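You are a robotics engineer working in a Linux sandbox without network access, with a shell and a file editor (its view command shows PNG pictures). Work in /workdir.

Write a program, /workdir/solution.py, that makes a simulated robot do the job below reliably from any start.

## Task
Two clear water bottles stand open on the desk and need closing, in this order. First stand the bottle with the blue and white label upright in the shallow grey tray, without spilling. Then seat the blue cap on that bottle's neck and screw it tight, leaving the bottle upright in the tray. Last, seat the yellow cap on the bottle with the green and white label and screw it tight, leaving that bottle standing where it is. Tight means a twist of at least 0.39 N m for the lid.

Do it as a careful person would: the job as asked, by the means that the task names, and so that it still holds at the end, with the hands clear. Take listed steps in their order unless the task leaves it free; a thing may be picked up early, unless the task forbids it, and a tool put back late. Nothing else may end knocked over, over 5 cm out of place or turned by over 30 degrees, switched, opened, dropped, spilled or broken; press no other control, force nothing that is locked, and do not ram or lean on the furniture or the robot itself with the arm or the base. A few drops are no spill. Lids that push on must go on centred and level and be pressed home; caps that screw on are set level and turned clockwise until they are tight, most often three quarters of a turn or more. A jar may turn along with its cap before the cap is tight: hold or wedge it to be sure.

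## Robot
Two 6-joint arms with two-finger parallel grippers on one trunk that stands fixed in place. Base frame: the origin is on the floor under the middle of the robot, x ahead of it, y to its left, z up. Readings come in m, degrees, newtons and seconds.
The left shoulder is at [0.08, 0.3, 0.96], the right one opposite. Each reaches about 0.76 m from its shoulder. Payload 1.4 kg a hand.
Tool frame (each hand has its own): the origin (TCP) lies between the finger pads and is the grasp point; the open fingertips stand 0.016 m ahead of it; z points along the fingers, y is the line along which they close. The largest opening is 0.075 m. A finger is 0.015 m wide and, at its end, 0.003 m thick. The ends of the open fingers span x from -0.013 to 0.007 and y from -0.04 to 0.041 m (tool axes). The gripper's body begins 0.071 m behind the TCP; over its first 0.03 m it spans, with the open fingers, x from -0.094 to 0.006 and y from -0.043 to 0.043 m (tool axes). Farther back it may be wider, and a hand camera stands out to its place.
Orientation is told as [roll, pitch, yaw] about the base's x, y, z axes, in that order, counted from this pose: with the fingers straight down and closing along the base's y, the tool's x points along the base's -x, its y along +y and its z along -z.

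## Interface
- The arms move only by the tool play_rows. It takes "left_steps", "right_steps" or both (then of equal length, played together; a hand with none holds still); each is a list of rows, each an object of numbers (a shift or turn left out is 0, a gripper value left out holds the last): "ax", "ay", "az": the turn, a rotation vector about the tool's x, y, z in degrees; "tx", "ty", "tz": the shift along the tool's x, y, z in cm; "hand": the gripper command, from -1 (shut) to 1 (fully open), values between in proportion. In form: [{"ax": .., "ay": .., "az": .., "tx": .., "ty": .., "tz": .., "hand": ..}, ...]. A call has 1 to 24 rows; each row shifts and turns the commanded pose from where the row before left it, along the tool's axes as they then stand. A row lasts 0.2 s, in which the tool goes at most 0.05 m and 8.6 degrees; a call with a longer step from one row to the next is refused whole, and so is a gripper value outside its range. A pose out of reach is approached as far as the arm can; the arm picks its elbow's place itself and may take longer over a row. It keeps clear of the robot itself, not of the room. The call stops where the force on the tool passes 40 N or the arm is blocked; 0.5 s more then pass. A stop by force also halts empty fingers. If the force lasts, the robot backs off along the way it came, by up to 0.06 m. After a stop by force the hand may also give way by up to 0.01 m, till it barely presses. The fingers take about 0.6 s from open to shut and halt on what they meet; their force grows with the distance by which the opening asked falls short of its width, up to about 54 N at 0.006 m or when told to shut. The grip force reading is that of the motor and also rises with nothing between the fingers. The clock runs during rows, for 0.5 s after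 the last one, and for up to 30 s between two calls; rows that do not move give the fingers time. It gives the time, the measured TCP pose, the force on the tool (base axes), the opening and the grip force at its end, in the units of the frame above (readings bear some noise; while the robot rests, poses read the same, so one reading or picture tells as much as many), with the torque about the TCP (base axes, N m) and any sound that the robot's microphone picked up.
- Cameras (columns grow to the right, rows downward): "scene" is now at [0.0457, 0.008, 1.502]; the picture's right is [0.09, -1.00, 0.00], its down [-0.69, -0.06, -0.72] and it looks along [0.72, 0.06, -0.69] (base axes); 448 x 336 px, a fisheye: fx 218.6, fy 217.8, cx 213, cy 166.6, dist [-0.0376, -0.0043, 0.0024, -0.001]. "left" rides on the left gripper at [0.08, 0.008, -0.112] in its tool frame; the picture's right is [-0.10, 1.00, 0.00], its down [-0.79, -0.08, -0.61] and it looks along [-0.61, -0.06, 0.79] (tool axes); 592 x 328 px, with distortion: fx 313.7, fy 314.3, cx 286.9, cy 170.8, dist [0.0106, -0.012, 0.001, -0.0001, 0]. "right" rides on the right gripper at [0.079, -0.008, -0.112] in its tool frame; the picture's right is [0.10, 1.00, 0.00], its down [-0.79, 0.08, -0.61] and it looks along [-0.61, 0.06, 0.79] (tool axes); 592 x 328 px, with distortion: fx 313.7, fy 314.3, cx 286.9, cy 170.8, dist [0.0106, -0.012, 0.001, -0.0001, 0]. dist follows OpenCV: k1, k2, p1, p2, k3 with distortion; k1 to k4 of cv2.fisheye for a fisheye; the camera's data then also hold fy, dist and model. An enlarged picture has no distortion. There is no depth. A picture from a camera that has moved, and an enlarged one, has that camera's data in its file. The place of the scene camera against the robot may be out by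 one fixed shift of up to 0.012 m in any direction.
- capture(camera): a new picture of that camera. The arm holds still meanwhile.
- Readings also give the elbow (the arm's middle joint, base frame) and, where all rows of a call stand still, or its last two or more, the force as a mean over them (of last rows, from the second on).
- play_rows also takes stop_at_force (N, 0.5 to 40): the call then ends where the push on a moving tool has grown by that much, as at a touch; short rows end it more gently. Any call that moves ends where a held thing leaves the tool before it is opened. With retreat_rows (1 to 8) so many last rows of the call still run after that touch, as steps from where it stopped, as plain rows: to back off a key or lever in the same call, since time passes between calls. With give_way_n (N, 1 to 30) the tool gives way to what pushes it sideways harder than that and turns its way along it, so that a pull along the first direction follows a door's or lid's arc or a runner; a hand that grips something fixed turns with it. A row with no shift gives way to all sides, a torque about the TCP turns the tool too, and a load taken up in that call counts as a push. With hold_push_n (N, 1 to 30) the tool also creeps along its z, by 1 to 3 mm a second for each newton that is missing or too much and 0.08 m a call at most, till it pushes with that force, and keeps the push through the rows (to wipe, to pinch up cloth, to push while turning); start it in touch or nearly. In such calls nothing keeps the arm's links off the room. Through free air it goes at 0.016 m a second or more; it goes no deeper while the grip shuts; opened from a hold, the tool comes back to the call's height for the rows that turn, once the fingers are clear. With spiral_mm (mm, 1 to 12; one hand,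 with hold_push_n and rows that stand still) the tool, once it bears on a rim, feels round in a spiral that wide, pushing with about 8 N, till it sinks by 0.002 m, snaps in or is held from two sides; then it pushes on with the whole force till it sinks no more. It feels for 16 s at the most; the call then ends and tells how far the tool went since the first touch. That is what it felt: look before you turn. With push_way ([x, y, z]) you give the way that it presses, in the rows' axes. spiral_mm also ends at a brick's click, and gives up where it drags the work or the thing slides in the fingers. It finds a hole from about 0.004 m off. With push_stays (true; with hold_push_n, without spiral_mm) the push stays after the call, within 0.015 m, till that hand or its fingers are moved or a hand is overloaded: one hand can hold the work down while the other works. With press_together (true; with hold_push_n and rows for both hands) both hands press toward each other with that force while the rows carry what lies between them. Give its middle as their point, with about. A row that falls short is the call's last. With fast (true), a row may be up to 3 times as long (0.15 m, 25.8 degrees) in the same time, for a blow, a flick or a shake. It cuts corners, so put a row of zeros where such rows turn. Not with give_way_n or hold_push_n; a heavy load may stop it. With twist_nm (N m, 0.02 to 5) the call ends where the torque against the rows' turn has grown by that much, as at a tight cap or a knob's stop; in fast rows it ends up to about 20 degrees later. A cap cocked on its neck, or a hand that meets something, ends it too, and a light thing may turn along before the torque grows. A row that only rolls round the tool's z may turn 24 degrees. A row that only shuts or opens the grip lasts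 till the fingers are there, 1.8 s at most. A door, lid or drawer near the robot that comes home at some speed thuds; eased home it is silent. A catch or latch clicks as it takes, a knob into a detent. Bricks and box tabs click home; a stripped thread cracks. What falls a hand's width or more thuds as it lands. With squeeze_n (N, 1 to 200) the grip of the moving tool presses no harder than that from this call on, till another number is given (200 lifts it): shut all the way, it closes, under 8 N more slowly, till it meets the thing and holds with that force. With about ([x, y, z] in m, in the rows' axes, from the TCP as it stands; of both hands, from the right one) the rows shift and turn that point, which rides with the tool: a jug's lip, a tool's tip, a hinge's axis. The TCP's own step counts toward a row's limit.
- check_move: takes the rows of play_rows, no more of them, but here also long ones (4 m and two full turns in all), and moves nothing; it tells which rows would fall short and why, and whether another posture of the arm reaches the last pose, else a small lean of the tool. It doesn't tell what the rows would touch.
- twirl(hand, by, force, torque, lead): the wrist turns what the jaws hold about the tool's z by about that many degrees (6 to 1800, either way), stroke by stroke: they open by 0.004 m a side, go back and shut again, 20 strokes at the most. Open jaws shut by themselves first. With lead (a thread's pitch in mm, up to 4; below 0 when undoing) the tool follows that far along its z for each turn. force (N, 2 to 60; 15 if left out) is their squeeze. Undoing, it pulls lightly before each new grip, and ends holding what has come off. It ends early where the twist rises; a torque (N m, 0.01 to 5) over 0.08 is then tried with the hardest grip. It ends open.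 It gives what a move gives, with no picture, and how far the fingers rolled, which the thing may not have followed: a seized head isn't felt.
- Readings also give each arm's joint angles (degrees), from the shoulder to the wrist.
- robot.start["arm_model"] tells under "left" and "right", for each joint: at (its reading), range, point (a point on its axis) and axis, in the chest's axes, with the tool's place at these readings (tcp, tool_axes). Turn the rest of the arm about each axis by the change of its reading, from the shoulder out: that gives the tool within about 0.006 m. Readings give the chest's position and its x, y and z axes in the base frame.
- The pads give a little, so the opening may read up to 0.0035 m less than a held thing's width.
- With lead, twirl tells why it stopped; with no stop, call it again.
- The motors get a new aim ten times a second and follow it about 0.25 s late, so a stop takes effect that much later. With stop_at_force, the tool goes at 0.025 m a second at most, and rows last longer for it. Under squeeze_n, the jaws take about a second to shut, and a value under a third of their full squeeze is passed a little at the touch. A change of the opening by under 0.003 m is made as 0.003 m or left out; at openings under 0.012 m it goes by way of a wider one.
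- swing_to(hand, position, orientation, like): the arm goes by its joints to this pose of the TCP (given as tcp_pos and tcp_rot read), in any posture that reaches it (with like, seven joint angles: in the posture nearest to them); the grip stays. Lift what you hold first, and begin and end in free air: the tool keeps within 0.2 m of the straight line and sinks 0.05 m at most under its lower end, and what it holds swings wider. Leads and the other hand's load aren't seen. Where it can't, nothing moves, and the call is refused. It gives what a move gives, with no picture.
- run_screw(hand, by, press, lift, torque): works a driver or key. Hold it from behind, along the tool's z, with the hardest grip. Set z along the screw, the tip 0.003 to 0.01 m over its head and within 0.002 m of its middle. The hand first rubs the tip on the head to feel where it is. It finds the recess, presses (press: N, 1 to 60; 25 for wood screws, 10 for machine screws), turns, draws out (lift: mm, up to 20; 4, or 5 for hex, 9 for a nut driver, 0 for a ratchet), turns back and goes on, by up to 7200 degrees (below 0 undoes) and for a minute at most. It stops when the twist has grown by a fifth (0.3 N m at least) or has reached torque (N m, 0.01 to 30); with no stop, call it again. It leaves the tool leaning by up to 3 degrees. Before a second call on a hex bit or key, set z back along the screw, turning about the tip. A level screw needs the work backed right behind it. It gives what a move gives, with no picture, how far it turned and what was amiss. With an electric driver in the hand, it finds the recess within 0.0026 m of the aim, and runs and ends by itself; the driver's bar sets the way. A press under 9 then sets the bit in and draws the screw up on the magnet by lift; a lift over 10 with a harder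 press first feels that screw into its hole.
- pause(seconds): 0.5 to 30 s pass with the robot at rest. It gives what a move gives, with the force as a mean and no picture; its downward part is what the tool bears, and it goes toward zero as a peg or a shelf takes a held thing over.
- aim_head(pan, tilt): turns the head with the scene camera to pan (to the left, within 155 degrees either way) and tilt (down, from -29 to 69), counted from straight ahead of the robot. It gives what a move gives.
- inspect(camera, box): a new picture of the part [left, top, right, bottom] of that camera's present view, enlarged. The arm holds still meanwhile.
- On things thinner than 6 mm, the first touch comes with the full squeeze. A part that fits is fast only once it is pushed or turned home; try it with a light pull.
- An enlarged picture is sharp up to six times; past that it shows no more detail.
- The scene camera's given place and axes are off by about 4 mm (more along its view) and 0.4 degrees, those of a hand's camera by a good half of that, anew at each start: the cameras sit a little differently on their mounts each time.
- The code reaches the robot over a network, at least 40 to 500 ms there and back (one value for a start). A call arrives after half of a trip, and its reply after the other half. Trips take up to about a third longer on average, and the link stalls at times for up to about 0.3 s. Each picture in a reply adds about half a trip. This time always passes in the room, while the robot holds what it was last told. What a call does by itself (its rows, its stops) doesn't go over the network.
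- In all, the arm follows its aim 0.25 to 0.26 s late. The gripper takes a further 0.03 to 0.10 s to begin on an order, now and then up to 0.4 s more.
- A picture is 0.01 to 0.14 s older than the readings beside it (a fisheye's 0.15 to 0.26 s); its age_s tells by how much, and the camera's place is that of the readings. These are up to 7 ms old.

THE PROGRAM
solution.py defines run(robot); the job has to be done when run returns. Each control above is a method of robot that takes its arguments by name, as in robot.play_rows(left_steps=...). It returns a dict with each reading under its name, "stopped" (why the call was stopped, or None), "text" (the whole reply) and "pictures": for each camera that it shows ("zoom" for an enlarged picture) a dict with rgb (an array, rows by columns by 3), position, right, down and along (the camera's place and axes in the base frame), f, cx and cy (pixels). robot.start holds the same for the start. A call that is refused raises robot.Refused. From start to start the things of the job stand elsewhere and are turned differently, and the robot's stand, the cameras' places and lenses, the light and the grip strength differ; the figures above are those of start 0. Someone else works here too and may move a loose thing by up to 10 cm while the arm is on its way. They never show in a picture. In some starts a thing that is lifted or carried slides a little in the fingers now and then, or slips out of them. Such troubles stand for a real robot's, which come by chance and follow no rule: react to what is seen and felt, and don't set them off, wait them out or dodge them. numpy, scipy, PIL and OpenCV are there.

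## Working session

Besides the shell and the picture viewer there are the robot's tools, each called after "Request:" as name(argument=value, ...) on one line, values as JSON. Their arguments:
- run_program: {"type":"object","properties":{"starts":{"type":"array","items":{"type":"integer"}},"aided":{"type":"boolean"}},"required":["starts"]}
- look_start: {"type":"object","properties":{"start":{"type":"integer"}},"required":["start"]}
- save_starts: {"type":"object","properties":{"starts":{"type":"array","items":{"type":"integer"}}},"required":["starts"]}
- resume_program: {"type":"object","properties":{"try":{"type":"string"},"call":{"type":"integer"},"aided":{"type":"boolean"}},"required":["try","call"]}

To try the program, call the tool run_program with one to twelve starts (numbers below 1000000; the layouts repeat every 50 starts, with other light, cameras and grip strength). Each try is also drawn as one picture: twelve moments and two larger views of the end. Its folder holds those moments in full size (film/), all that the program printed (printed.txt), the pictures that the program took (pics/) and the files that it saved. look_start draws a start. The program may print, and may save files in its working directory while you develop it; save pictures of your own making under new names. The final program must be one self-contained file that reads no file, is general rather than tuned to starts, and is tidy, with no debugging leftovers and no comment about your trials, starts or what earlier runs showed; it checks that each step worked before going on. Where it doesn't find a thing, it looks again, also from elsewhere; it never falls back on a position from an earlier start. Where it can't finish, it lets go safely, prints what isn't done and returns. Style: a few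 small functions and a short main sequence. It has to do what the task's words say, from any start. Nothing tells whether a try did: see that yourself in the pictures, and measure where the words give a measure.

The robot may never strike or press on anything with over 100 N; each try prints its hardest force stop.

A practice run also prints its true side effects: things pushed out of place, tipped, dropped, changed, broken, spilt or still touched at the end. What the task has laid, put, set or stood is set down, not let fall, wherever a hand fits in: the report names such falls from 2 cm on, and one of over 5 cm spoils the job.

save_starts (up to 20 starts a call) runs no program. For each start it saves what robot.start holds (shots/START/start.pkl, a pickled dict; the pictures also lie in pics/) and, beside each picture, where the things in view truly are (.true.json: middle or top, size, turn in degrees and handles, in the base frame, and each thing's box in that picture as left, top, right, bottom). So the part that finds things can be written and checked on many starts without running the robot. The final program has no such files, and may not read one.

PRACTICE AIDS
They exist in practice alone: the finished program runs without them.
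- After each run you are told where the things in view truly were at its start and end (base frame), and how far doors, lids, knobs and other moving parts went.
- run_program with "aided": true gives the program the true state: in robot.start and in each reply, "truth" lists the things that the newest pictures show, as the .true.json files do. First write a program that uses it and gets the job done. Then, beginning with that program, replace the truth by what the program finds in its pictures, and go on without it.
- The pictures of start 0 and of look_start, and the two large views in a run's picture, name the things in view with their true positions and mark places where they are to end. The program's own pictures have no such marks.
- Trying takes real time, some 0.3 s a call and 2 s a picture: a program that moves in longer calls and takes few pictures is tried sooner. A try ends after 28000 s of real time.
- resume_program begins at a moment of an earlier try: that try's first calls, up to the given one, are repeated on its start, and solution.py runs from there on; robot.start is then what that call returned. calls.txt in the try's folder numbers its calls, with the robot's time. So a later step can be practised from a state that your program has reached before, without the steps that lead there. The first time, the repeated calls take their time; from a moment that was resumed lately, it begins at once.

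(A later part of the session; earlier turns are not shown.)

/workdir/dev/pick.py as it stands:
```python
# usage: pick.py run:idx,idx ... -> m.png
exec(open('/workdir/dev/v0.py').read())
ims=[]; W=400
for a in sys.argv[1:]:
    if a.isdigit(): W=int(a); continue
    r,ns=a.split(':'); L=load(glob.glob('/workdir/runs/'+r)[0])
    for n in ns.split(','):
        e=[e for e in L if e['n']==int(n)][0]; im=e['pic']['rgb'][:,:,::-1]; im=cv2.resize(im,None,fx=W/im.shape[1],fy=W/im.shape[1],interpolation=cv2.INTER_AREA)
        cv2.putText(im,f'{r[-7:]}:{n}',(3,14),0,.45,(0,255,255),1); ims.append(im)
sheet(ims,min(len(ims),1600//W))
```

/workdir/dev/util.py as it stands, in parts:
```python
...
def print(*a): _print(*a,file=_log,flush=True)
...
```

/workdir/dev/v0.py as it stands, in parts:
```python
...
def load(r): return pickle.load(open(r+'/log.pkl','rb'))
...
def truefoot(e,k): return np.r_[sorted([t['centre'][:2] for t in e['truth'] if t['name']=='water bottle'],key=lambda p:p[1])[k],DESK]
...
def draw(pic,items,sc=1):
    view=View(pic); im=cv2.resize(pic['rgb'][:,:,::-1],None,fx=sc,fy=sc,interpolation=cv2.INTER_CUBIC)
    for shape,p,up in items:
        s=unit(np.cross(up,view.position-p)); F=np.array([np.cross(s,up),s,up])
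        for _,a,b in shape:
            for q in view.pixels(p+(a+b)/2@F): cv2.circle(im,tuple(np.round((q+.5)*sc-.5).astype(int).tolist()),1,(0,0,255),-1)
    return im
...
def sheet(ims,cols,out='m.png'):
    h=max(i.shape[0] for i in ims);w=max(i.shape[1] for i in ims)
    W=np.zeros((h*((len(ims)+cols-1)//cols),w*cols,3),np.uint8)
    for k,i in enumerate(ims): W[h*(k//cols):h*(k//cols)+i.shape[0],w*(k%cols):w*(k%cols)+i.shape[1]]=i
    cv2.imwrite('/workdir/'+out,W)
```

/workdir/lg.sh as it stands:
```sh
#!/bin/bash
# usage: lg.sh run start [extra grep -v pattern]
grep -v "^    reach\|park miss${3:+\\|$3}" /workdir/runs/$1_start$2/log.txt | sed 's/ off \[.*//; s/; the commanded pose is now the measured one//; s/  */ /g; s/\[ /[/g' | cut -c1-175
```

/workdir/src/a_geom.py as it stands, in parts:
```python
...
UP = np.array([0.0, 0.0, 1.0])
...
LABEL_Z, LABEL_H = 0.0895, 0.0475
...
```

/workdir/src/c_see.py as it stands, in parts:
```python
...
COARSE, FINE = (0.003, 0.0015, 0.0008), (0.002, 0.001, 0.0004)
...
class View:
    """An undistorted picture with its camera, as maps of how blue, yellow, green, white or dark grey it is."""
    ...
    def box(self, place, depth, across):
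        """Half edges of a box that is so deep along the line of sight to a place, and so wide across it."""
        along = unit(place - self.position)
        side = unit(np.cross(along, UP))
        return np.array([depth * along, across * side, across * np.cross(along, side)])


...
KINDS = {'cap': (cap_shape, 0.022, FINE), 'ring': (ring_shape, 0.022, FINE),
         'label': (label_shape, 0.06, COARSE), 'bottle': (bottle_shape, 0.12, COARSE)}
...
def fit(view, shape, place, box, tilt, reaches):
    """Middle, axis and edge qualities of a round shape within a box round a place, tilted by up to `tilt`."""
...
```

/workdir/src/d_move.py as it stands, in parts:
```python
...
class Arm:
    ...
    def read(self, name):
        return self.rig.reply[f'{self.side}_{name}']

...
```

```bash
cd /workdir && ./lg.sh 023 1; echo; ./lg.sh 023 15
```

```text
 find blue [491.7 -69.1 849.5] [-0.1 -0.1] [0.42 0.51 0.38 0.69 0.46]
 find green [396.7 67.2 849.5] [-0.2 -0.4] [0.33 0.37 0.34 0.56 0.34]
 find tray [429.6 -163.1 760. ] [1. 0.001 0. ] [0.94 0.9 0.87 0.94]
 placed [62. 94.1 0. ]
 PEEK bottle-tray [64. 94. 100.] tilt 0 [0.76, 0.973]
carry plan 0.0474 right 25.0 (75, 0.1) [0. 0. 0.]
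 see bottle [19] [0.6 2.7 2.1] [-3. 1.5] [0.49 0.63 0.74 0.22 0.22] tool [-19.3 1.3 101.3]
 see label [21] [-0.9 3.6 2. ] [1.2 0.5] [0.63 0.67 0.8 ] tool [-4.4 3.9 48. ]
 PEEK bottle-tray [65. 95. 125.] tilt 0 [0.784, 0.998]
 slide -1.5 0.6 miss [-1.1 -0.9 -2.4] 0.0632
 slide -2.0 0.61 miss [1.6 -1.5 -2.9] 0.0632
 slide -2.0 0.57 miss [1.5 -0.4 -0.4] 0.0632
 slide -2.0 0.56 miss [3. -1.7 0.4] 0.0632
 over: tray [2.4 -0.7 0. ] [0.17 0.87 0.84 0.29] bottle [-0.4 5.4 0.8] [0.1 -1.8] [0.21 0.44 0.54 0.73 0.47]
 PEEK bottle-tray [-4. 6. 126.] tilt 1 [0.785, 1.0]
 over: tray [1.4 -0.5 0. ] [0.36 0.9 0.85 0.38] bottle [-0.1 5.5 0.8] [-0.4 -0.8] [0.22 0.4 0.38 0.73 0.44]
 PEEK bottle-tray [2. -2. 128.] tilt 1 [0.787, 1.001]
 PEEK bottle-tray [3. -1. 104.] tilt 0 [0.764, 0.977]
 find blue [433.4 -164.2 849.5] [0.3 -0.3] [0.33 0.5 0.51 0.7 0.47]
 find green [396.7 67.2 849.5] [-0.2 -0.3] [0.33 0.37 0.33 0.56 0.34]
 find tray [431.2 -163.7 760. ] [1. -0.016 0. ] [0.24 0.91 0.86 0.56]
 placed [2.3 -0.5 0. ]
 PEEK bottle-tray [3. -1. 104.] tilt 0 [0.764, 0.977]
 find blue [433.4 -164.2 849.5] [0.4 -0.3] [0.33 0.5 0.52 0.73 0.45]
 find green [396.7 67.2 849.5] [-0.3 -0.3] [0.34 0.37 0.34 0.55 0.35]
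 find cap blue [528.9 -241.9 766.2] [0.24 0.73 0.36]
 find cap blue [737.2 -260.1 766.2] [0.1 0.43 0.36]
 find cap blue [739.7 -293.1 766.2] [0.08 0.24 0.37]
 see bottle [66] [3.2 -0.8 -8.9] [2.7 0.8] [0.22 0.3 0.12 0.48 0.26] tool [-43.6 -80. 281.9]
 find cap blue [545.9 -245.6 766.2] [0.64 0.84 0.25]
 find cap blue [476.1 -238.6 766.2] [0. 0.38 0.34]
 find cap blue [787.4 -310.7 766.2] [0.2 0.25 0.26]
 see bottle [77] [1. -6.1 1.8] [-2.1 2.6] [0.19 0.26 0.2 0.72 0.41] tool [-87.3 -10.5 238.8]
 find cap blue [760.5 -261.6 766.2] [0.22 0.29 0.2 ]
 find cap blue [660.1 504.6 766.2] [0.13 0.17 0.1 ]
 find cap blue [757.3 -214.2 766.2] [0.08 0.14 0.29]
 see bottle [88] [-29.9 0.4 -54.4] [-7.9 0.6] [0. 0.01 0.42 0.01 0.07] tool [-44.9 -186.5 219.1]
 find cap blue [543.4 -228. 766.2] [0.59 0.84 0.27]
 find cap blue [658.1 495.6 766.2] [0.12 0.23 0.11]
 find cap blue [468.5 -211.7 766.2] [0.07 -0. 0.44]
 see bottle [99] [5. 3.1 10. ] [-2.9 1.4] [0.11 0.24 0.34 0.66 0.23] tool [-83.2 61.7 191. ]
 find cap blue [531.2 -240.7 766.2] [0.68 0.89 0.62]
pick plan right 0.0258 90 35
 see cap [109] [-2.5 -1.5 -5.1] [-1.3 2. ] [0.54 0.78 0.4 ] tool [5.6 1. 76.5]
 see cap [112] [0.7 0.3 2.7] [-0.9 0.5] [0.57 0.75 0.44] tool [-1.8 -1.2 34.2]
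 touch [0.3 -0.1 -2.6]
 see cap [119] [0. 5.4 -3.1] [0.3 -3.3] [0.44 0.71 0.17] tool [-1.6 -0.9 17.9]
close plan 0.0398 0 10 (85, 0.12)
 see bottle [128] [4.4 -1.9 -0.4] [1.4 2.7] [0.56 0.65 0.28 0.2 0.25] tool [17.4 2.1 110.4]
 see label [130] [-0.5 -0.3 1.8] [-0.4 -0.6] [0.71 0.71 0.24] tool [24.6 0.4 47.1]
 see ring [136] [-3.4 1.2 10.4] [-4.9 -0.1] [0.69 0.68 0.72] tool [-5.2 -47.2 66.3]
 see ring [138] [1.7 -3.6 -2. ] [-5.1 -1.8] [0.65 0.73 0.79] tool [24. -4.8 50.9]
 see cap [140] [-1.9 1.7 -0.2] [-3. -1.5] [0.71 0.75 0.28] tool [-1.4 1.6 17.9]
 see ring [141] [0.6 1.1 -0.7] [-3.5 -0.9] [0.7 0.72 0.75] tool [13.7 -1.8 41.7]
 PEEK lined [144] bottle [433. -162. 871.] tilt 0 yaw 26.0 | cap along/left/rise [-9.9 -1.4 27. ] tilt 1 rel 194.0 | r miss [0.8 -0.5 -0.1]
 gap [146] [-0.6 0.5 -14.8] cap [0.2 -0.1 0.2] [-3.5 -2.5] [0.68 0.75 0.26] [0.69 0.7 0.63] miss [-0.5 0.2 -3. ]
 PEEK sweep [146] bottle [433. -162. 871.] tilt 0 yaw 26.0 | cap along/left/rise [-9.2 -2.1 17. ] tilt 1 rel 194.0
 gap [148] [-2.1 1.8 -16.7] cap [0.3 -0. 0.4] [-4. -2.6] [0.65 0.74 0.28] [0.71 0.73 0.63] miss [-1.7 -0.8 -3. ]
 PEEK sweep [148] bottle [433. -162. 870.] tilt 0 yaw 26.0 | cap along/left/rise [-7.1 -4.2 18. ] tilt 2 rel 194.0
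 gap [150] [-2.5 2.2 -17.3] cap [0.3 -0.2 0.3] [-3. -2.8] [0.61 0.75 0.27] [0.71 0.73 0.62] miss [-2.7 1.4 -5.5]
 PEEK sweep [150] bottle [433. -162. 870.] tilt 0 yaw 26.0 | cap along/left/rise [-5.7 -4.2 18. ] tilt 2 rel 193.0
 gap [152] [-2.4 2.1 -17.6] cap [-0.2 0.2 0. ] [-4.2 -2.3] [0.68 0.74 0.26] [0.73 0.74 0.6 ] miss [-2.9 1.8 -6.3]
 PEEK sweep [152] bottle [434. -161. 870.] tilt 0 yaw 26.0 | cap along/left/rise [-5.7 -4.2 18. ] tilt 2 rel 193.0
 gap [154] [-2.3 2. -18. ] cap [-0.1 0.1 0.1] [-3.9 -2.5] [0.67 0.74 0.28] [0.72 0.76 0.61] miss [-1.9 2. -6.5]
 PEEK sweep [154] bottle [434. -161. 870.] tilt 0 yaw 26.0 | cap along/left/rise [-4.9 -3.5 18. ] tilt 2 rel 193.0
 gap [156] [-2.1 1.8 -18.6] cap [0. 0.1 0.1] [-4.1 -2.1] [0.7 0.74 0.28] [0.73 0.76 0.59] miss [-1.4 2.1 -7.1]
 PEEK sweep [156] bottle [435. -161. 870.] tilt 0 yaw 26.0 | cap along/left/rise [-4.2 -2.8 18. ] tilt 2 rel 193.0
 gap [158] [-1.7 1.5 -19.7] cap [-0.2 0.2 -0. ] [-4.1 -2.5] [0.69 0.74 0.28] [0.75 0.76 0.58] miss [-1.7 1.1 -7.5]
 PEEK sweep [158] bottle [435. -160. 870.] tilt 1 yaw 26.0 | cap along/left/rise [-1.4 -2.8 18. ] tilt 2 rel 193.0
 see cap [161] [0.1 0. 0.2] [-2.8 -2.4] [0.71 0.76 0.28] tool [-1.6 1.5 17.8]
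 see ring [162] [2.3 1.6 0.7] [-4.1 -1. ] [0.7 0.69 0.77] tool [12.6 0.9 41.7]
 PEEK lined [166] bottle [435. -161. 870.] tilt 0 yaw 26.0 | cap along/left/rise [-17. -1.4 27. ] tilt 1 rel 194.0 | r miss [0.1 0.8 0.2]
 gap [168] [0. -0. -10.6] cap [-0.4 0.2 -0.2] [-3.5 -1.7] [0.64 0.74 0.27] [0.6 0.56 0.44] miss [-0.8 1.1 -2.6]
 PEEK sweep [168] bottle [435. -161. 870.] tilt 0 yaw 26.0 | cap along/left/rise [-17.7 -2.1 18. ] tilt 2 rel 194.0
 PEEK seated [170] bottle [435. -161. 870.] tilt 0 yaw 26.0 | cap along/left/rise [-17. -2.8 18. ] tilt 2 rel 194.0 | l miss [-1.5 0.3 1.3] | r miss [-0.5 0.1 -3.9]
 stroke 50 False 0.0304
 PEEK turned [172] bottle [435. -160. 870.] tilt 0 yaw 26.0 | cap along/left/rise [-17.7 -6.4 19. ] tilt 2 rel 144.0 | l miss [-1.5 -0.2 1.5] | r miss [-1.6 0.2 -9. ]
 [173] play_rows heard: thud
 see cap [175] [0.9 5.6 -8.8] [1.4 -2.1] [0.75 0.05 0.16] tool [-2. 3.1 19.9]
TROUBLE the blue cap is not in the right hand
 find blue [436.8 -160.7 849.5] [0.2 -0.2] [0.33 0.51 0.54 0.72 0.49]
 find green [396.8 67.2 849.5] [-0.2 -0.5] [0.33 0.38 0.34 0.56 0.33]
close plan 0.0397 20 30 (90, 0.13)
 see bottle [197] [4.3 -3.6 1. ] [0.2 2.8] [0. 0.69 0.12 0.2 0.28] tool [38. -3.5 108. ]
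 see label [201] [-2.5 -11.5 -2. ] [-7.4 6.7] [0. 0.16 0.35] tool [41.6 -12. 46.3]
TROUBLE the blue label is not where it was
 find blue [436.8 -160.7 849.5] [0.2 -0.2] [0.33 0.51 0.54 0.72 0.49]
 find green [396.7 67.2 849.5] [-0.2 -0.4] [0.33 0.37 0.34 0.56 0.34]
close plan 0.0397 20 30 (90, 0.13)
 see bottle [216] [5.5 -4.5 2.1] [-0.1 3.1] [0. 0.69 0.12 0.22 0.23] tool [38.2 -4.1 107.9]
 see label [218] [5.8 -13.2 -2.2] [-6.6 -1. ] [0. 0.12 0.35] tool [42.5 -9.5 55.8]
TROUBLE the blue label is not where it was
 find blue [436.8 -160.7 849.5] [0.2 -0.2] [0.33 0.51 0.53 0.72 0.51]
 find green [396.7 67.2 849.5] [-0.2 -0.4] [0.33 0.37 0.34 0.56 0.33]
close plan 0.0397 20 30 (90, 0.13)
 see bottle [233] [6. -3.2 1.5] [0.1 2.9] [0. 0.69 0.11 0.21 0.25] tool [37.1 -3.8 107.9]
 see label [235] [6.7 -15. 0.9] [-7.9 5. ] [0. 0.14 0.34] tool [40.6 -10.7 56.5]
TROUBLE the blue label is not where it was
 find blue [436.8 -160.7 849.5] [0.2 -0.2] [0.33 0.52 0.55 0.72 0.5 ]
 find green [396.8 67.2 849.5] [-0.2 -0.4] [0.32 0.38 0.34 0.56 0.33]
close plan 0.0397 20 30 (90, 0.13)
 see bottle [250] [5. -3.6 1.3] [0.3 3. ] [0. 0.7 0.12 0.21 0.23] tool [39.5 -3.4 108.6]
 see label [253] [-3. -11.6 -2.9] [-6.5 5.2] [0. 0.16 0.36] tool [42.2 -12.2 46.7]
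TROUBLE the blue label is not where it was
 PEEK end [260] bottle [398. 71. 866.] tilt 0 yaw 153.0 | cap along/left/rise [132. 159. -195.] tilt 0 rel 117.0
end clock 412.2 calls 260

 find blue [547. 28.9 849.5] [-0.2 0.2] [0.42 0.54 0.33 0.8 0.62]
 find green [474.5 172.3 849.5] [-0.2 -0.1] [0.42 0.47 0.42 0.65 0.42]
 find tray [476. -114.5 760. ] [1. 0.005 0. ] [0.96 0.59 0.86 0.93]
 placed [71. 143.4 0. ]
 PEEK bottle-tray [73. 143. 100.] tilt 0 [0.76, 0.973]
carry plan 0.0476 right 0.0 (75, 0.1) [0. 0. 0.]
 see bottle [19] [6.9 4. 0. ] [-1.3 0.3] [0.57 0.76 0.55 0.28 0.28] tool [-19.7 -2.3 108. ]
 see label [21] [0. 3.9 1.8] [-0.2 0. ] [0.74 0.75 0.53] tool [-4. 2.5 48. ]
 PEEK bottle-tray [74. 144. 126.] tilt 1 [0.785, 0.999]
 slide 0.0 0.74 miss [-1.6 -0.8 -4.5] 0.0629
 slide 0.0 0.71 miss [0.1 0.3 -0.1] 0.0629
 slide -0.5 0.7 miss [0.1 0.2 -1.3] 0.0629
 slide 0.0 0.68 miss [0.6 0.5 -1.4] 0.0629
 slide -0.5 0.65 miss [0.2 0.4 -1.9] 0.0629
 slide -0.5 0.62 miss [1.2 0.4 -1.5] 0.0629
 over: tray [3.4 -0.3 0. ] [0.12 0.89 0.86 0.47] bottle [-1.1 2.6 1.2] [0.4 -1.2] [0.29 0.29 0.48 0.77 0.55]
 PEEK bottle-tray [-4. 1. 130.] tilt 1 [0.788, 1.003]
 over: tray [3.4 -0.5 0. ] [0.16 0.89 0.86 0.44] bottle [-0.9 1.9 1.5] [0.4 -0.3] [0.29 0.24 0.37 0.76 0.54]
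 PEEK bottle-tray [3. -3. 130.] tilt 1 [0.789, 1.003]
 PEEK bottle-tray [4. -2. 104.] tilt 0 [0.764, 0.977]
 find blue [481.9 -115.9 849.5] [0.2 0.2] [0.36 0.54 0.52 0.77 0.59]
 find green [474.5 172.3 849.5] [-0.2 -0.1] [0.43 0.46 0.42 0.65 0.43]
 find tray [479.7 -114.7 760. ] [1. -0.001 0. ] [0. 0.87 0.86 0.68]
 placed [2.2 -1.1 0. ]
 PEEK bottle-tray [4. -2. 104.] tilt 0 [0.764, 0.977]
 find blue [481.9 -115.8 849.5] [0.2 0.2] [0.35 0.54 0.53 0.77 0.59]
 find green [474.5 172.3 849.5] [-0.1 -0.1] [0.42 0.47 0.42 0.65 0.42]
 find cap blue [576.9 -194.2 766.2] [0.75 0.9 0.48]
pick plan right 0.021 40 35
 see cap [68] [3.8 3.9 -3.2] [-1.1 1.3] [0.71 0.88 0.54] tool [-3.2 -1.1 78.1]
 see cap [70] [0.4 1.3 1.4] [-0.3 1. ] [0.73 0.86 0.59] tool [-2. 0.3 37.1]
 touch [1.4 0.5 -2.9]
 see cap [77] [3.1 5.9 -2.8] [-3.4 -2.9] [0.66 0.67 0.42] tool [-3.7 0.4 19.3]
close plan 0.0401 0 -15 (85, 0.12)
 see bottle [85] [-6.7 2.7 23.1] [-3.7 2.7] [0.6 0.6 0.37 0.17 0.24] tool [-1.9 -2.5 95.6]
 see label [88] [-0.6 0.4 1.6] [0.5 -0.5] [0.7 0.75 0.4 ] tool [24.6 -0.7 46.8]
 see ring [92] [2.6 0.4 3.6] [-1.1 1.5] [0.75 0.73 0.77] tool [-5.3 -53.3 73.8]
 see ring [95] [0.2 -2.7 0.3] [-4. -3.1] [0.73 0.8 0.84] tool [20.8 -2.2 51. ]
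 see cap [98] [-0.3 -0. -0.5] [-3.1 -3.8] [0.7 0.68 0.25] tool [-3.3 0.6 19.6]
 see ring [99] [0.8 0.2 -1.4] [-2.2 -1. ] [0.75 0.81 0.79] tool [13.4 0.3 44. ]
 PEEK lined [104] bottle [485. -112. 870.] tilt 0 yaw 26.0 | cap along/left/rise [-12.9 -2. 29. ] tilt 2 rel 242.0 | r miss [-0.7 -0.1 -0.1]
 gap [106] [-1.3 1. -14. ] cap [0.2 -0. 0.3] [-5.5 -3. ] [0.69 0.68 0.21] [0.76 0.72 0.69] miss [-1.8 -0.3 -1.6]
 PEEK sweep [106] bottle [485. -112. 870.] tilt 0 yaw 26.0 | cap along/left/rise [-12.2 -2.8 18. ] tilt 2 rel 241.0
 gap [108] [-1.9 1.5 -15. ] cap [0.1 0.2 0.4] [-4.4 -4.1] [0.67 0.71 0.22] [0.76 0.74 0.65] miss [-1.4 -0.1 -2.3]
 PEEK sweep [108] bottle [485. -112. 870.] tilt 0 yaw 26.0 | cap along/left/rise [-10.8 -2.9 18. ] tilt 2 rel 241.0
 gap [110] [-1.9 1.5 -16.7] cap [0.1 -0.1 0. ] [-4.7 -4.5] [0.66 0.71 0.23] [0.78 0.76 0.6 ] miss [-2.2 -0.6 -3.8]
 PEEK sweep [110] bottle [485. -112. 870.] tilt 0 yaw 26.0 | cap along/left/rise [-8. -3. 18.] tilt 3 rel 241.0
 gap [112] [-1.7 1.4 -18.2] cap [0.1 -0.2 -0.2] [-4.9 -4.3] [0.66 0.7 0.22] [0.8 0.76 0.55] miss [-3. -1. -5.5]
 PEEK sweep [112] bottle [485. -112. 870.] tilt 0 yaw 26.0 | cap along/left/rise [-5.8 -2.5 18. ] tilt 3 rel 241.0
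 gap [114] [-1.8 1.5 -18.3] cap [0.3 -0.1 0.2] [-4.9 -4.2] [0.66 0.7 0.23] [0.79 0.77 0.54] miss [-2.3 0.3 -6.7]
 PEEK sweep [114] bottle [485. -112. 870.] tilt 0 yaw 26.0 | cap along/left/rise [-5.1 -1.8 18. ] tilt 3 rel 241.0
 gap [116] [-1.3 1. -20.1] cap [-0. 0.2 0.3] [-4.9 -4.4] [0.7 0.7 0.22] [0.79 0.76 0.48] miss [-3. -0.4 -7.2]
 PEEK sweep [116] bottle [485. -112. 870.] tilt 0 yaw 26.0 | cap along/left/rise [-1.5 -1.3 18. ] tilt 3 rel 241.0
 gap [118] [-1.2 1. -20.1] cap [-0.2 0.1 0. ] [-4.6 -4.4] [0.7 0.71 0.21] [0.79 0.75 0.45] miss [-2.2 0. -8.6]
 PEEK sweep [118] bottle [485. -112. 870.] tilt 0 yaw 26.0 | cap along/left/rise [-0.8 -2.1 18. ] tilt 3 rel 241.0
 see cap [121] [0.4 0.1 0.8] [-3.9 -3.2] [0.73 0.67 0.26] tool [-4. 0.4 19.1]
 see ring [122] [0.9 -0.3 0.8] [-2.9 -1.1] [0.74 0.78 0.82] tool [12.5 0.2 43.1]
 PEEK lined [125] bottle [485. -112. 870.] tilt 0 yaw 26.0 | cap along/left/rise [-19.9 -1.6 29. ] tilt 2 rel 242.0 | r miss [-0.8 0.3 -0.4]
 gap [127] [-1.5 1.2 -10.4] cap [1.2 -1.1 -0.2] [1.9 -2.5] [0.32 0.77 0.22] [0.47 0.19 0.55] miss [-0.7 0.3 -1.9]
 PEEK sweep [127] bottle [485. -112. 870.] tilt 0 yaw 26.0 | cap along/left/rise [-20. -3. 18.] tilt 2 rel 242.0
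 PEEK seated [129] bottle [485. -112. 870.] tilt 0 yaw 26.0 | cap along/left/rise [-20. -3. 18.] tilt 3 rel 242.0 | l miss [0.6 1.6 0.8] | r miss [-0.9 0.4 -3.6]
 stroke 50 False 0.0306
 PEEK turned [131] bottle [485. -112. 870.] tilt 0 yaw 26.0 | cap along/left/rise [-15.7 -1.9 18. ] tilt 3 rel 192.0 | l miss [0.4 1.5 0.9] | r miss [-2.3 -0.9 -7.7]
 [132] play_rows heard: thud
 see cap [134] [3.7 7.8 -11.3] [1.8 4. ] [0.78 0. 0.27] tool [0.1 3.2 23.5]
TROUBLE the blue cap is not in the right hand
 find blue [483.2 -115.8 849.5] [0.2 0.2] [0.35 0.54 0.51 0.78 0.59]
 find green [474.5 172.3 849.5] [-0.2 -0.1] [0.43 0.47 0.42 0.65 0.42]
close plan 0.0401 0 -15 (85, 0.12)
 see bottle [156] [-7. 2. 23.2] [-3.7 2.8] [0.61 0.6 0.37 0.17 0.24] tool [1. -1.7 95.1]
 see label [160] [0.5 0.9 2.7] [0.4 -0.5] [0.67 0.71 0.38] tool [22.4 1.1 46.7]
 see cap [168] [4.7 1.8 -9.3] [3.8 6.9] [0.75 0.01 0.51] tool [-0.2 -4.8 82.2]
 see cap [171] [0.3 0.6 -5.9] [7.8 7.8] [0.66 0.04 0.59] tool [2.1 -0.5 43. ]
 touch [-1.7 -1.1 -0.8]
 see cap [174] [-4.2 -3.8 -4.1] [2.2 3.7] [0.68 0.03 0.66] tool [8.5 1.2 9.8]
TROUBLE the blue cap is not in the right hand
 find blue [483.5 -115.1 849.5] [0.2 0.2] [0.35 0.53 0.5 0.78 0.6 ]
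 find green [474.5 172.3 849.5] [-0.2 -0.1] [0.42 0.46 0.42 0.65 0.43]
 find cap blue [474.1 -258.2 766.2] [0.68 0.89 0.81]
pick plan right 0.04 0 35
 see cap [194] [-0.8 3.8 0.4] [-0.3 3.8] [0.68 0.83 0.52] tool [-0.8 4.7 74.3]
 see cap [196] [0.4 0.3 0.3] [-0.5 -0.7] [0.7 0.84 0.57] tool [0.3 0. 37.8]
 touch [0.1 -0.8 -1.6]
 see cap [199] [1. -1.4 -0.9] [0.6 0.4] [0.68 0.81 0.62] tool [0.2 -2.2 12.7]
close plan 0.0401 0 -15 (85, 0.12)
 see bottle [207] [-6.1 3.4 23.2] [-3.7 2.9] [0.6 0.6 0.37 0.16 0.25] tool [0.3 -0.6 95.4]
 see label [210] [-1.1 -0. 1.2] [0.6 -1.1] [0.67 0.72 0.39] tool [24.3 -1.2 47.4]
 see ring [214] [3.8 -1. 4.4] [-2.4 0.4] [0.76 0.73 0.8 ] tool [-0.9 -56. 68.2]
 see ring [217] [0.8 -2.6 -0. ] [-2.7 -2.5] [0.72 0.79 0.8 ] tool [24.5 -4.2 44.3]
 see cap [219] [-2.5 2.3 0.5] [-2.5 2.8] [0.53 0.58 0.37] tool [-0.2 1.2 12.4]
 see ring [220] [0.7 -0.2 -1.2] [-2.3 -1.3] [0.75 0.8 0.78] tool [17.4 -3.4 35.6]
 PEEK lined [222] bottle [487. -112. 871.] tilt 1 yaw 27.0 | cap along/left/rise [-8. -3. 24.] tilt 178 rel 250.0 | r miss [-0.2 -0.2 -0.5]
 gap [224] [-0.6 0.5 -18.1] cap [-0.4 0.1 -0.4] [-3.9 2.5] [0.55 0.57 0.37] [0.75 0.76 0.69] miss [-1.7 -1.1 -5.8]
 PEEK sweep [224] bottle [487. -112. 871.] tilt 1 yaw 27.0 | cap along/left/rise [-6.7 -4.5 18. ] tilt 178 rel 250.0
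 gap [226] [-1.8 1.4 -20.2] cap [-0.5 0.4 0. ] [-4. 2.9] [0.51 0.6 0.41] [0.76 0.8 0.63] miss [-2.9 -0.9 -6.6]
 PEEK sweep [226] bottle [487. -112. 871.] tilt 1 yaw 27.0 | cap along/left/rise [-3.9 -6.1 18. ] tilt 177 rel 250.0
 gap [228] [-3.6 2.9 -20.6] cap [1.1 -0.9 -0.1] [-3. 1.] [0.73 0.61 0.32] [0.77 0.79 0.61] miss [-2. -1. -8.9]
 PEEK sweep [228] bottle [487. -112. 871.] tilt 1 yaw 27.0 | cap along/left/rise [-3.2 -5.5 18. ] tilt 177 rel 250.0
 gap [230] [-2.2 1.7 -22. ] cap [-0.1 0.1 -0.1] [-3.8 2.5] [0.54 0.58 0.37] [0.78 0.8 0.61] miss [-4.2 1.2 -9.9]
 PEEK sweep [230] bottle [487. -112. 871.] tilt 1 yaw 27.0 | cap along/left/rise [-1.8 -5.6 18. ] tilt 177 rel 250.0
 gap [232] [-2.4 1.9 -23.2] cap [-0.1 -0. -0.2] [-4.4 2.1] [0.52 0.6 0.4 ] [0.78 0.78 0.54] miss [-3.9 -0.2 -10.9]
 PEEK sweep [232] bottle [488. -112. 871.] tilt 1 yaw 27.0 | cap along/left/rise [0.4 -5. 18. ] tilt 177 rel 249.0
 gap [234] [-4. 3.3 -23.4] cap [1.3 -1.2 -0.3] [-2.8 -0.2] [0.74 0.64 0.32] [0.78 0.78 0.51] miss [-3.5 0.8 -11.9]
 PEEK sweep [234] bottle [488. -112. 871.] tilt 1 yaw 27.0 | cap along/left/rise [1.8 -5.1 18. ] tilt 177 rel 249.0
 gap [236] [-3.6 3. -24.6] cap [1.1 -1.1 -0.4] [-3.6 1.1] [0.77 0.62 0.34] [0.78 0.76 0.38] miss [-4.6 1.7 -12.7]
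 PEEK sweep [236] bottle [488. -112. 871.] tilt 1 yaw 27.0 | cap along/left/rise [3.2 -5.2 18. ] tilt 177 rel 249.0
 see cap [239] [1.5 -1.3 -0.3] [-1.9 2. ] [0.76 0.58 0.34] tool [-0. -0.8 12.6]
 see ring [240] [2.4 1.3 -1.3] [0.6 0.7] [0.75 0.81 0.74] tool [15. 0.3 38.2]
 PEEK lined [243] bottle [488. -112. 871.] tilt 1 yaw 27.0 | cap along/left/rise [-14.3 -1.9 22. ] tilt 178 rel 250.0 | r miss [0. 0.5 0.7]
 gap [245] [-0.6 0.4 -13.9] cap [-0.5 0.4 0.1] [-2.1 1.2] [0.74 0.63 0.34] [0.69 0.68 0.45] miss [-1.4 0.4 -6.4]
 PEEK sweep [245] bottle [488. -112. 871.] tilt 1 yaw 27.0 | cap along/left/rise [-13. -3.4 18. ] tilt 178 rel 250.0
 PEEK seated [247] bottle [488. -112. 871.] tilt 1 yaw 27.0 | cap along/left/rise [-12.3 -4.2 18. ] tilt 177 rel 250.0 | l miss [-0.6 1.6 0.3] | r miss [-0.3 -0.2 -4.1]
 stroke 50 False 0.0302
 PEEK turned [249] bottle [489. -112. 871.] tilt 1 yaw 27.0 | cap along/left/rise [-11.7 -6.3 18. ] tilt 178 rel 200.0 | l miss [-0.9 1.5 0.3] | r miss [-1.6 0.4 -8.4]
 [250] play_rows heard: thud
 [251] play_rows heard: thud, thud
 see cap [252] [-3. 0.2 -8.3] [-2. -4.] [0.72 0.17 0.09] tool [4.5 2. 16.1]
TROUBLE the blue cap is not in the right hand
 find blue [487.5 -114. 849.5] [0.4 0.2] [0.37 0.52 0.45 0.76 0.6 ]
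 find green [474.5 172.3 849.5] [-0.2 -0.1] [0.42 0.47 0.42 0.65 0.42]
close plan 0.0401 0 -10 (85, 0.12)
 see bottle [273] [-6.7 1.3 24.6] [-3.7 3. ] [0.58 0.61 0.33 0.16 0.23] tool [-4.3 -1.5 97. ]
 see label [276] [-0.6 2.4 0.9] [1.2 -1.2] [0.65 0.73 0.38] tool [25.4 0.7 43.9]
 see cap [281] [5.8 2.1 -10.1] [1.7 7.9] [0.74 0. 0.49] tool [0.5 -3.9 84. ]
 see cap [283] [0.2 -0.1 -5.1] [7.8 7.8] [0.65 0.03 0.59] tool [3.2 0.5 40.5]
 touch [-0.5 -0.6 0.6]
 see cap [287] [-3.4 -3.6 -4.5] [4. 4.] [0.41 0.15 0.58] tool [6.3 0.2 10.1]
TROUBLE the blue cap is not in the right hand
 find blue [488.3 -114.1 849.5] [0.3 0.2] [0.36 0.53 0.44 0.77 0.58]
 find green [474.5 172.3 849.5] [-0.2 -0.1] [0.42 0.47 0.42 0.65 0.42]
 find cap blue [360.9 283.1 766.2] [0.02 0.24 0.33]
 find cap blue [360. 501.5 766.2] [0.06 0.1 0.09]
 find cap blue [703.5 -64.9 766.2] [0.12 0.11 0.06]
 see bottle [309] [17.8 5.4 14.4] [-4.1 1.3] [0.21 0.3 0.24 0.55 0.26] tool [-147.6 10.2 233.6]
 find cap blue [534.1 -164.5 766.2] [0.07 0.17 0.5 ]
 find cap blue [534.9 -100.2 766.2] [0.05 0.11 0.1 ]
 find cap blue [610.4 -252.2 766.2] [0.21 0.06 0.12]
 see bottle [320] [4.9 6.2 -18.7] [3.1 2.6] [0.29 0.46 0.23 0. 0.02] tool [-137.5 40.2 291.6]
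 find cap blue [535.1 -86.3 766.2] [0.44 0. 0.02]
 find cap blue [730.3 -33.4 766.2] [0.1 0.12 0.12]
 find cap blue [366.4 -289.1 766.2] [0.02 0.22 0.24]
 see bottle [331] [15.7 -6.9 7.8] [-2.4 2. ] [0.18 0.3 0.22 0.52 0.2 ] tool [-127.8 -38.7 207.3]
 find cap blue [537.9 -170.3 766.2] [0.2 0. 0.43]
 find cap blue [692.3 -31.7 766.2] [0.09 0.13 0.1 ]
 find cap blue [559.5 -271.8 766.2] [0.12 0.03 0.12]
 see bottle [342] [4.2 0.2 -1.9] [1.5 2.4] [0.17 0.16 0.04 0.56 0.25] tool [-148.8 85. 208.1]
 find cap blue [774.5 44.4 766.2] [0.23 0.06 0.3 ]
 find cap blue [720.4 -54.2 766.2] [0.04 0.1 0.19]
 find cap blue [515.3 -81.3 766.2] [0.16 0.04 0.21]
TROUBLE the blue cap is not to be seen
 PEEK end [351] bottle [481. 178. 866.] tilt 0 yaw 164.0 | cap along/left/rise [99. 102. -195.] tilt 0 rel 106.0
end clock 464.6 calls 351
```

```bash
cd /workdir && python3 dev/pick.py 023_start15:70,77,98,99,106,118,127,199 400
```

```text
(no output)
```

View /workdir/m.png

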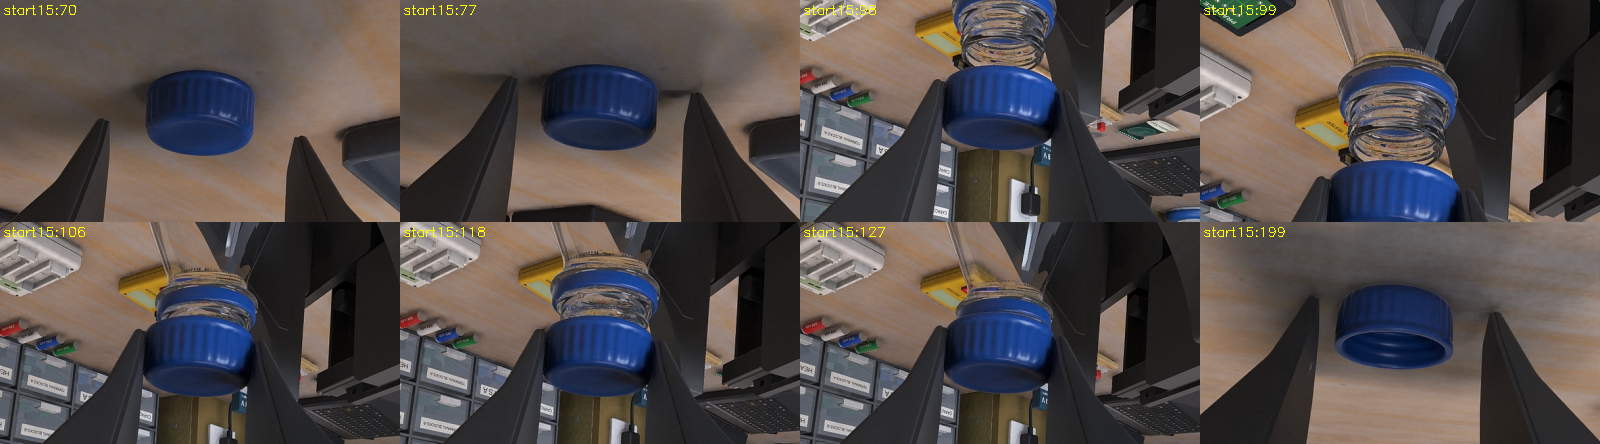

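```bash
cd /workdir && python3 dev/pick.py 023_start15:104,125,129,131 023_start1:144,166,170,172 400; python3 - <<'E'
exec(open('/workdir/dev/v0.py').read())
L=load('runs/023_start15')
for e in L:
    if e['n'] in (77,104,106): print(e['n'],e['pic']['rgb'].shape,e['pic']['f'])
print([t for t in L[40]['truth'] if t['name'] in('lid','water bottle')])
E
```

```text
77 (328, 592, 3) 812.2
104 (448, 448, 3) 1663.5
106 (328, 592, 3) 764.2
[{'name': 'water bottle', 'centre': [0.485, -0.112, 0.87], 'size': [0.064, 0.064, 0.213], 'yaw': 26.0, 'tilt': 0, 'foot_top_z': [0.764, 0.977]}, {'name': 'water bottle', 'centre': [0.481, 0.178, 0.866], 'size': [0.064, 0.064, 0.213], 'yaw': 164.0, 'tilt': 0, 'foot_top_z': [0.76, 0.973]}, {'name': 'lid', 'centre': [0.478, -0.123, 0.994], 'size': [0.032, 0.032, 0.013], 'yaw': -92.0, 'tilt': 2, 'foot_top_z': [0.986, 1.001]}, {'name': 'lid', 'centre': [0.58, 0.28, 0.766], 'size': [0.032, 0.032, 0.013], 'yaw': -90.0, 'tilt': 0, 'foot_top_z': [0.76, 0.773]}]
```

View /workdir/m.png

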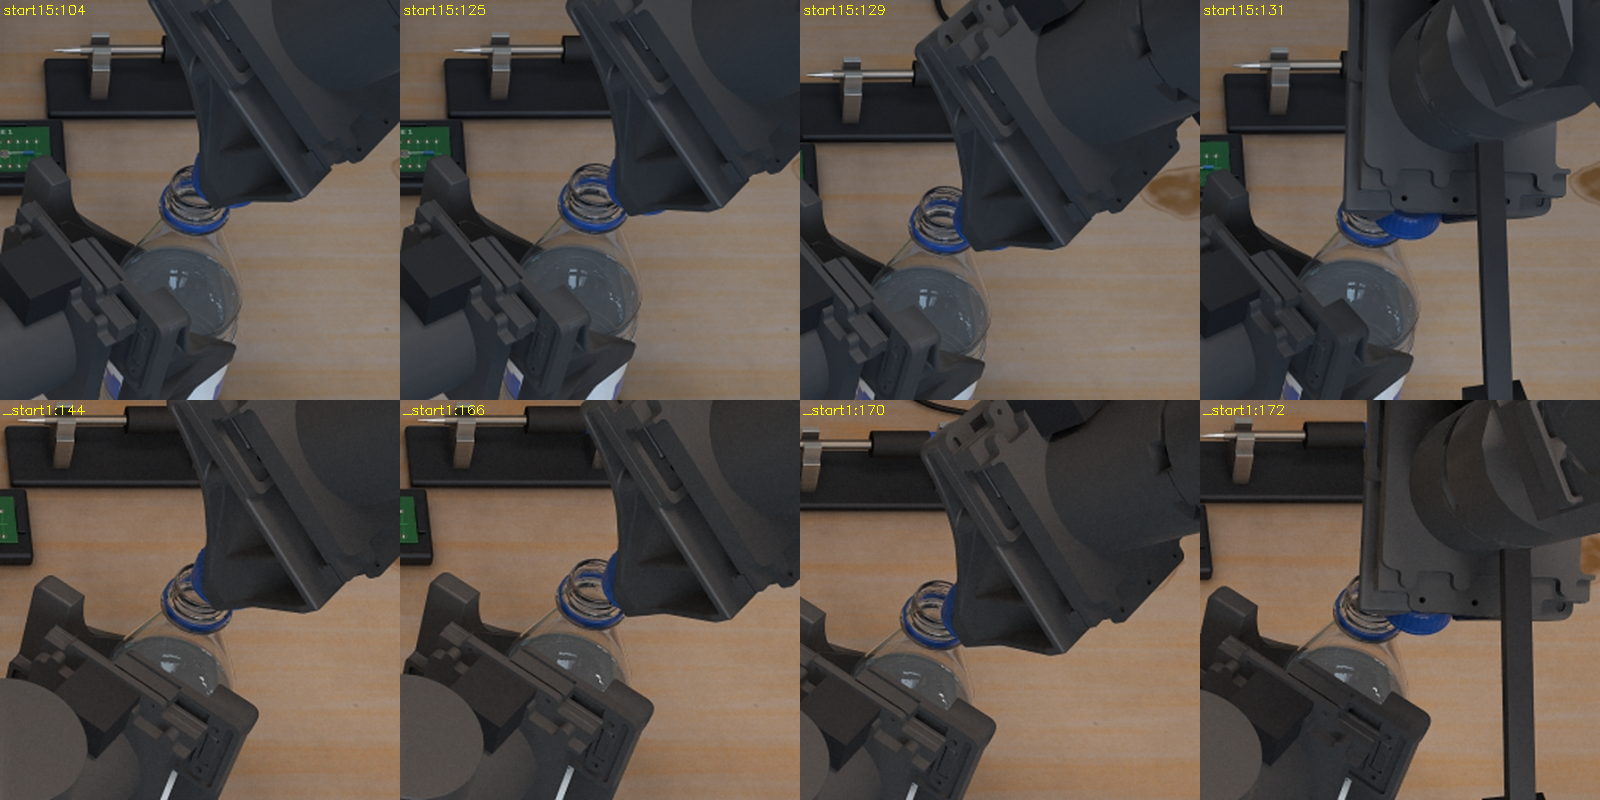

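```bash
cd /workdir && python3 dev/pick.py 023_start1:128,130,197,201 023_start15:85,88 530
```

```text
(no output)
```

View /workdir/m.png

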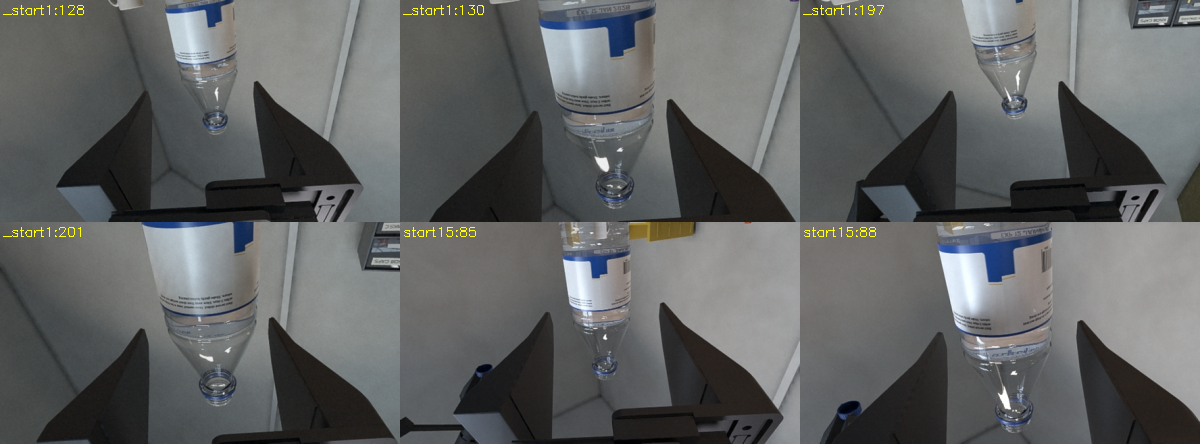

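```bash
cd /workdir && cat > dev/v19.py <<'E'
exec(open('/workdir/dev/v0.py').read())
L=load('runs/023_start1'); ims=[]
for n in (130,197,201):
    e=[e for e in L if e['n']==n][0]; v=View(e['pic']); foot=truefoot(e,0)+.003*UP; place=foot+LABEL_Z*UP
    for kind in ('label','bottle'):
        shape=partial(KINDS[kind][0],'blue')
        m,up,q=fit(v,shape,place,v.box(place,.03,.03),8,COARSE); print(n,kind,np.round(1000*(m-place),1),np.degrees(up[:2]).round(1),q.round(2))
        ims.append(draw(e['pic'],[(shape(.0008),m,up)],1.3))
sheet(ims,2)
E
python3 dev/v19.py
```

```text
130 label [ 3.  -3.4 -3.7] [2.7 1.4] [0.69 0.74 0.24]
130 bottle [ 3.3 -3.7 -3.5] [3. 2.] [0.67 0.73 0.22 0.12 0.13]
197 label [10.  -9.3  0.3] [-1.6  1.4] [0.   0.69 0.14]
197 bottle [ 5.1 -6.3 -2. ] [0.2 2.8] [0.   0.69 0.12 0.2  0.28]
201 label [  5.7 -18.8  -2.6] [-7.8  7.8] [0.   0.16 0.35]
201 bottle [ 1.  -1.3 -5.7] [1.7 1.8] [0.   0.44 0.12 0.11 0.09]
```

View /workdir/m.png

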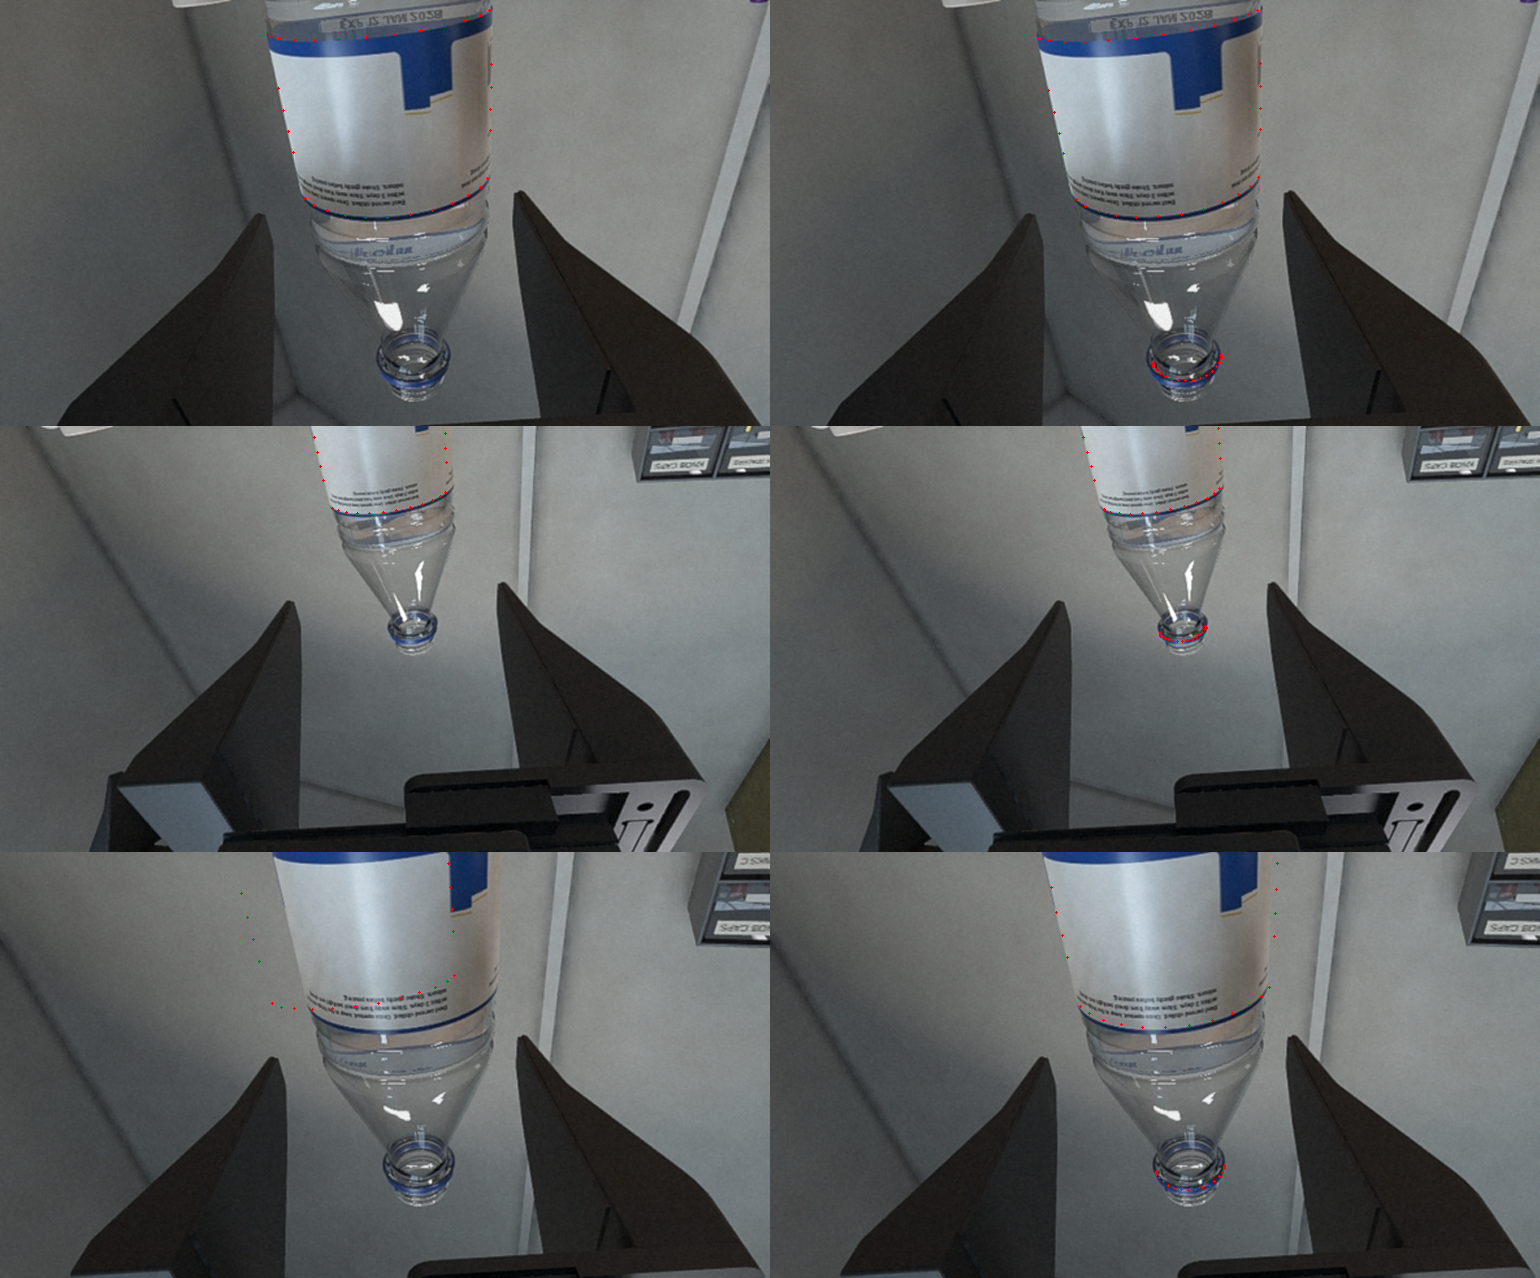

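```bash
cd /workdir && cat > dev/v20.py <<'E'
exec(open('/workdir/dev/v0.py').read())
import collections
T=collections.Counter()
for r in sorted(glob.glob('runs/*')):
    try: L=load(r)
    except Exception: continue
    for e in L:
        if e['cam'] in('left','right'): T[(r[5:8],e['tag'])]+=1
for k,v in T.items(): print(k,v)
L=load('runs/023_start15'); ims=[e['pic']['rgb'][:,:,::-1] for e in L if 'find_bottle' in e['tag']][:2]
L=load('runs/023_start1'); ims+=[e['pic']['rgb'][:,:,::-1] for e in L if 'find_bottle' in e['tag']][:2]
sheet(ims,4)
E
python3 dev/v20.py | tail -40
```

```text
Traceback (most recent call last):
  File "/workdir/dev/v20.py", line 8, in <module>
    if e['cam'] in('left','right'): T[(r[5:8],e['tag'])]+=1
       ~^^^^^^^
KeyError: 'cam'
```

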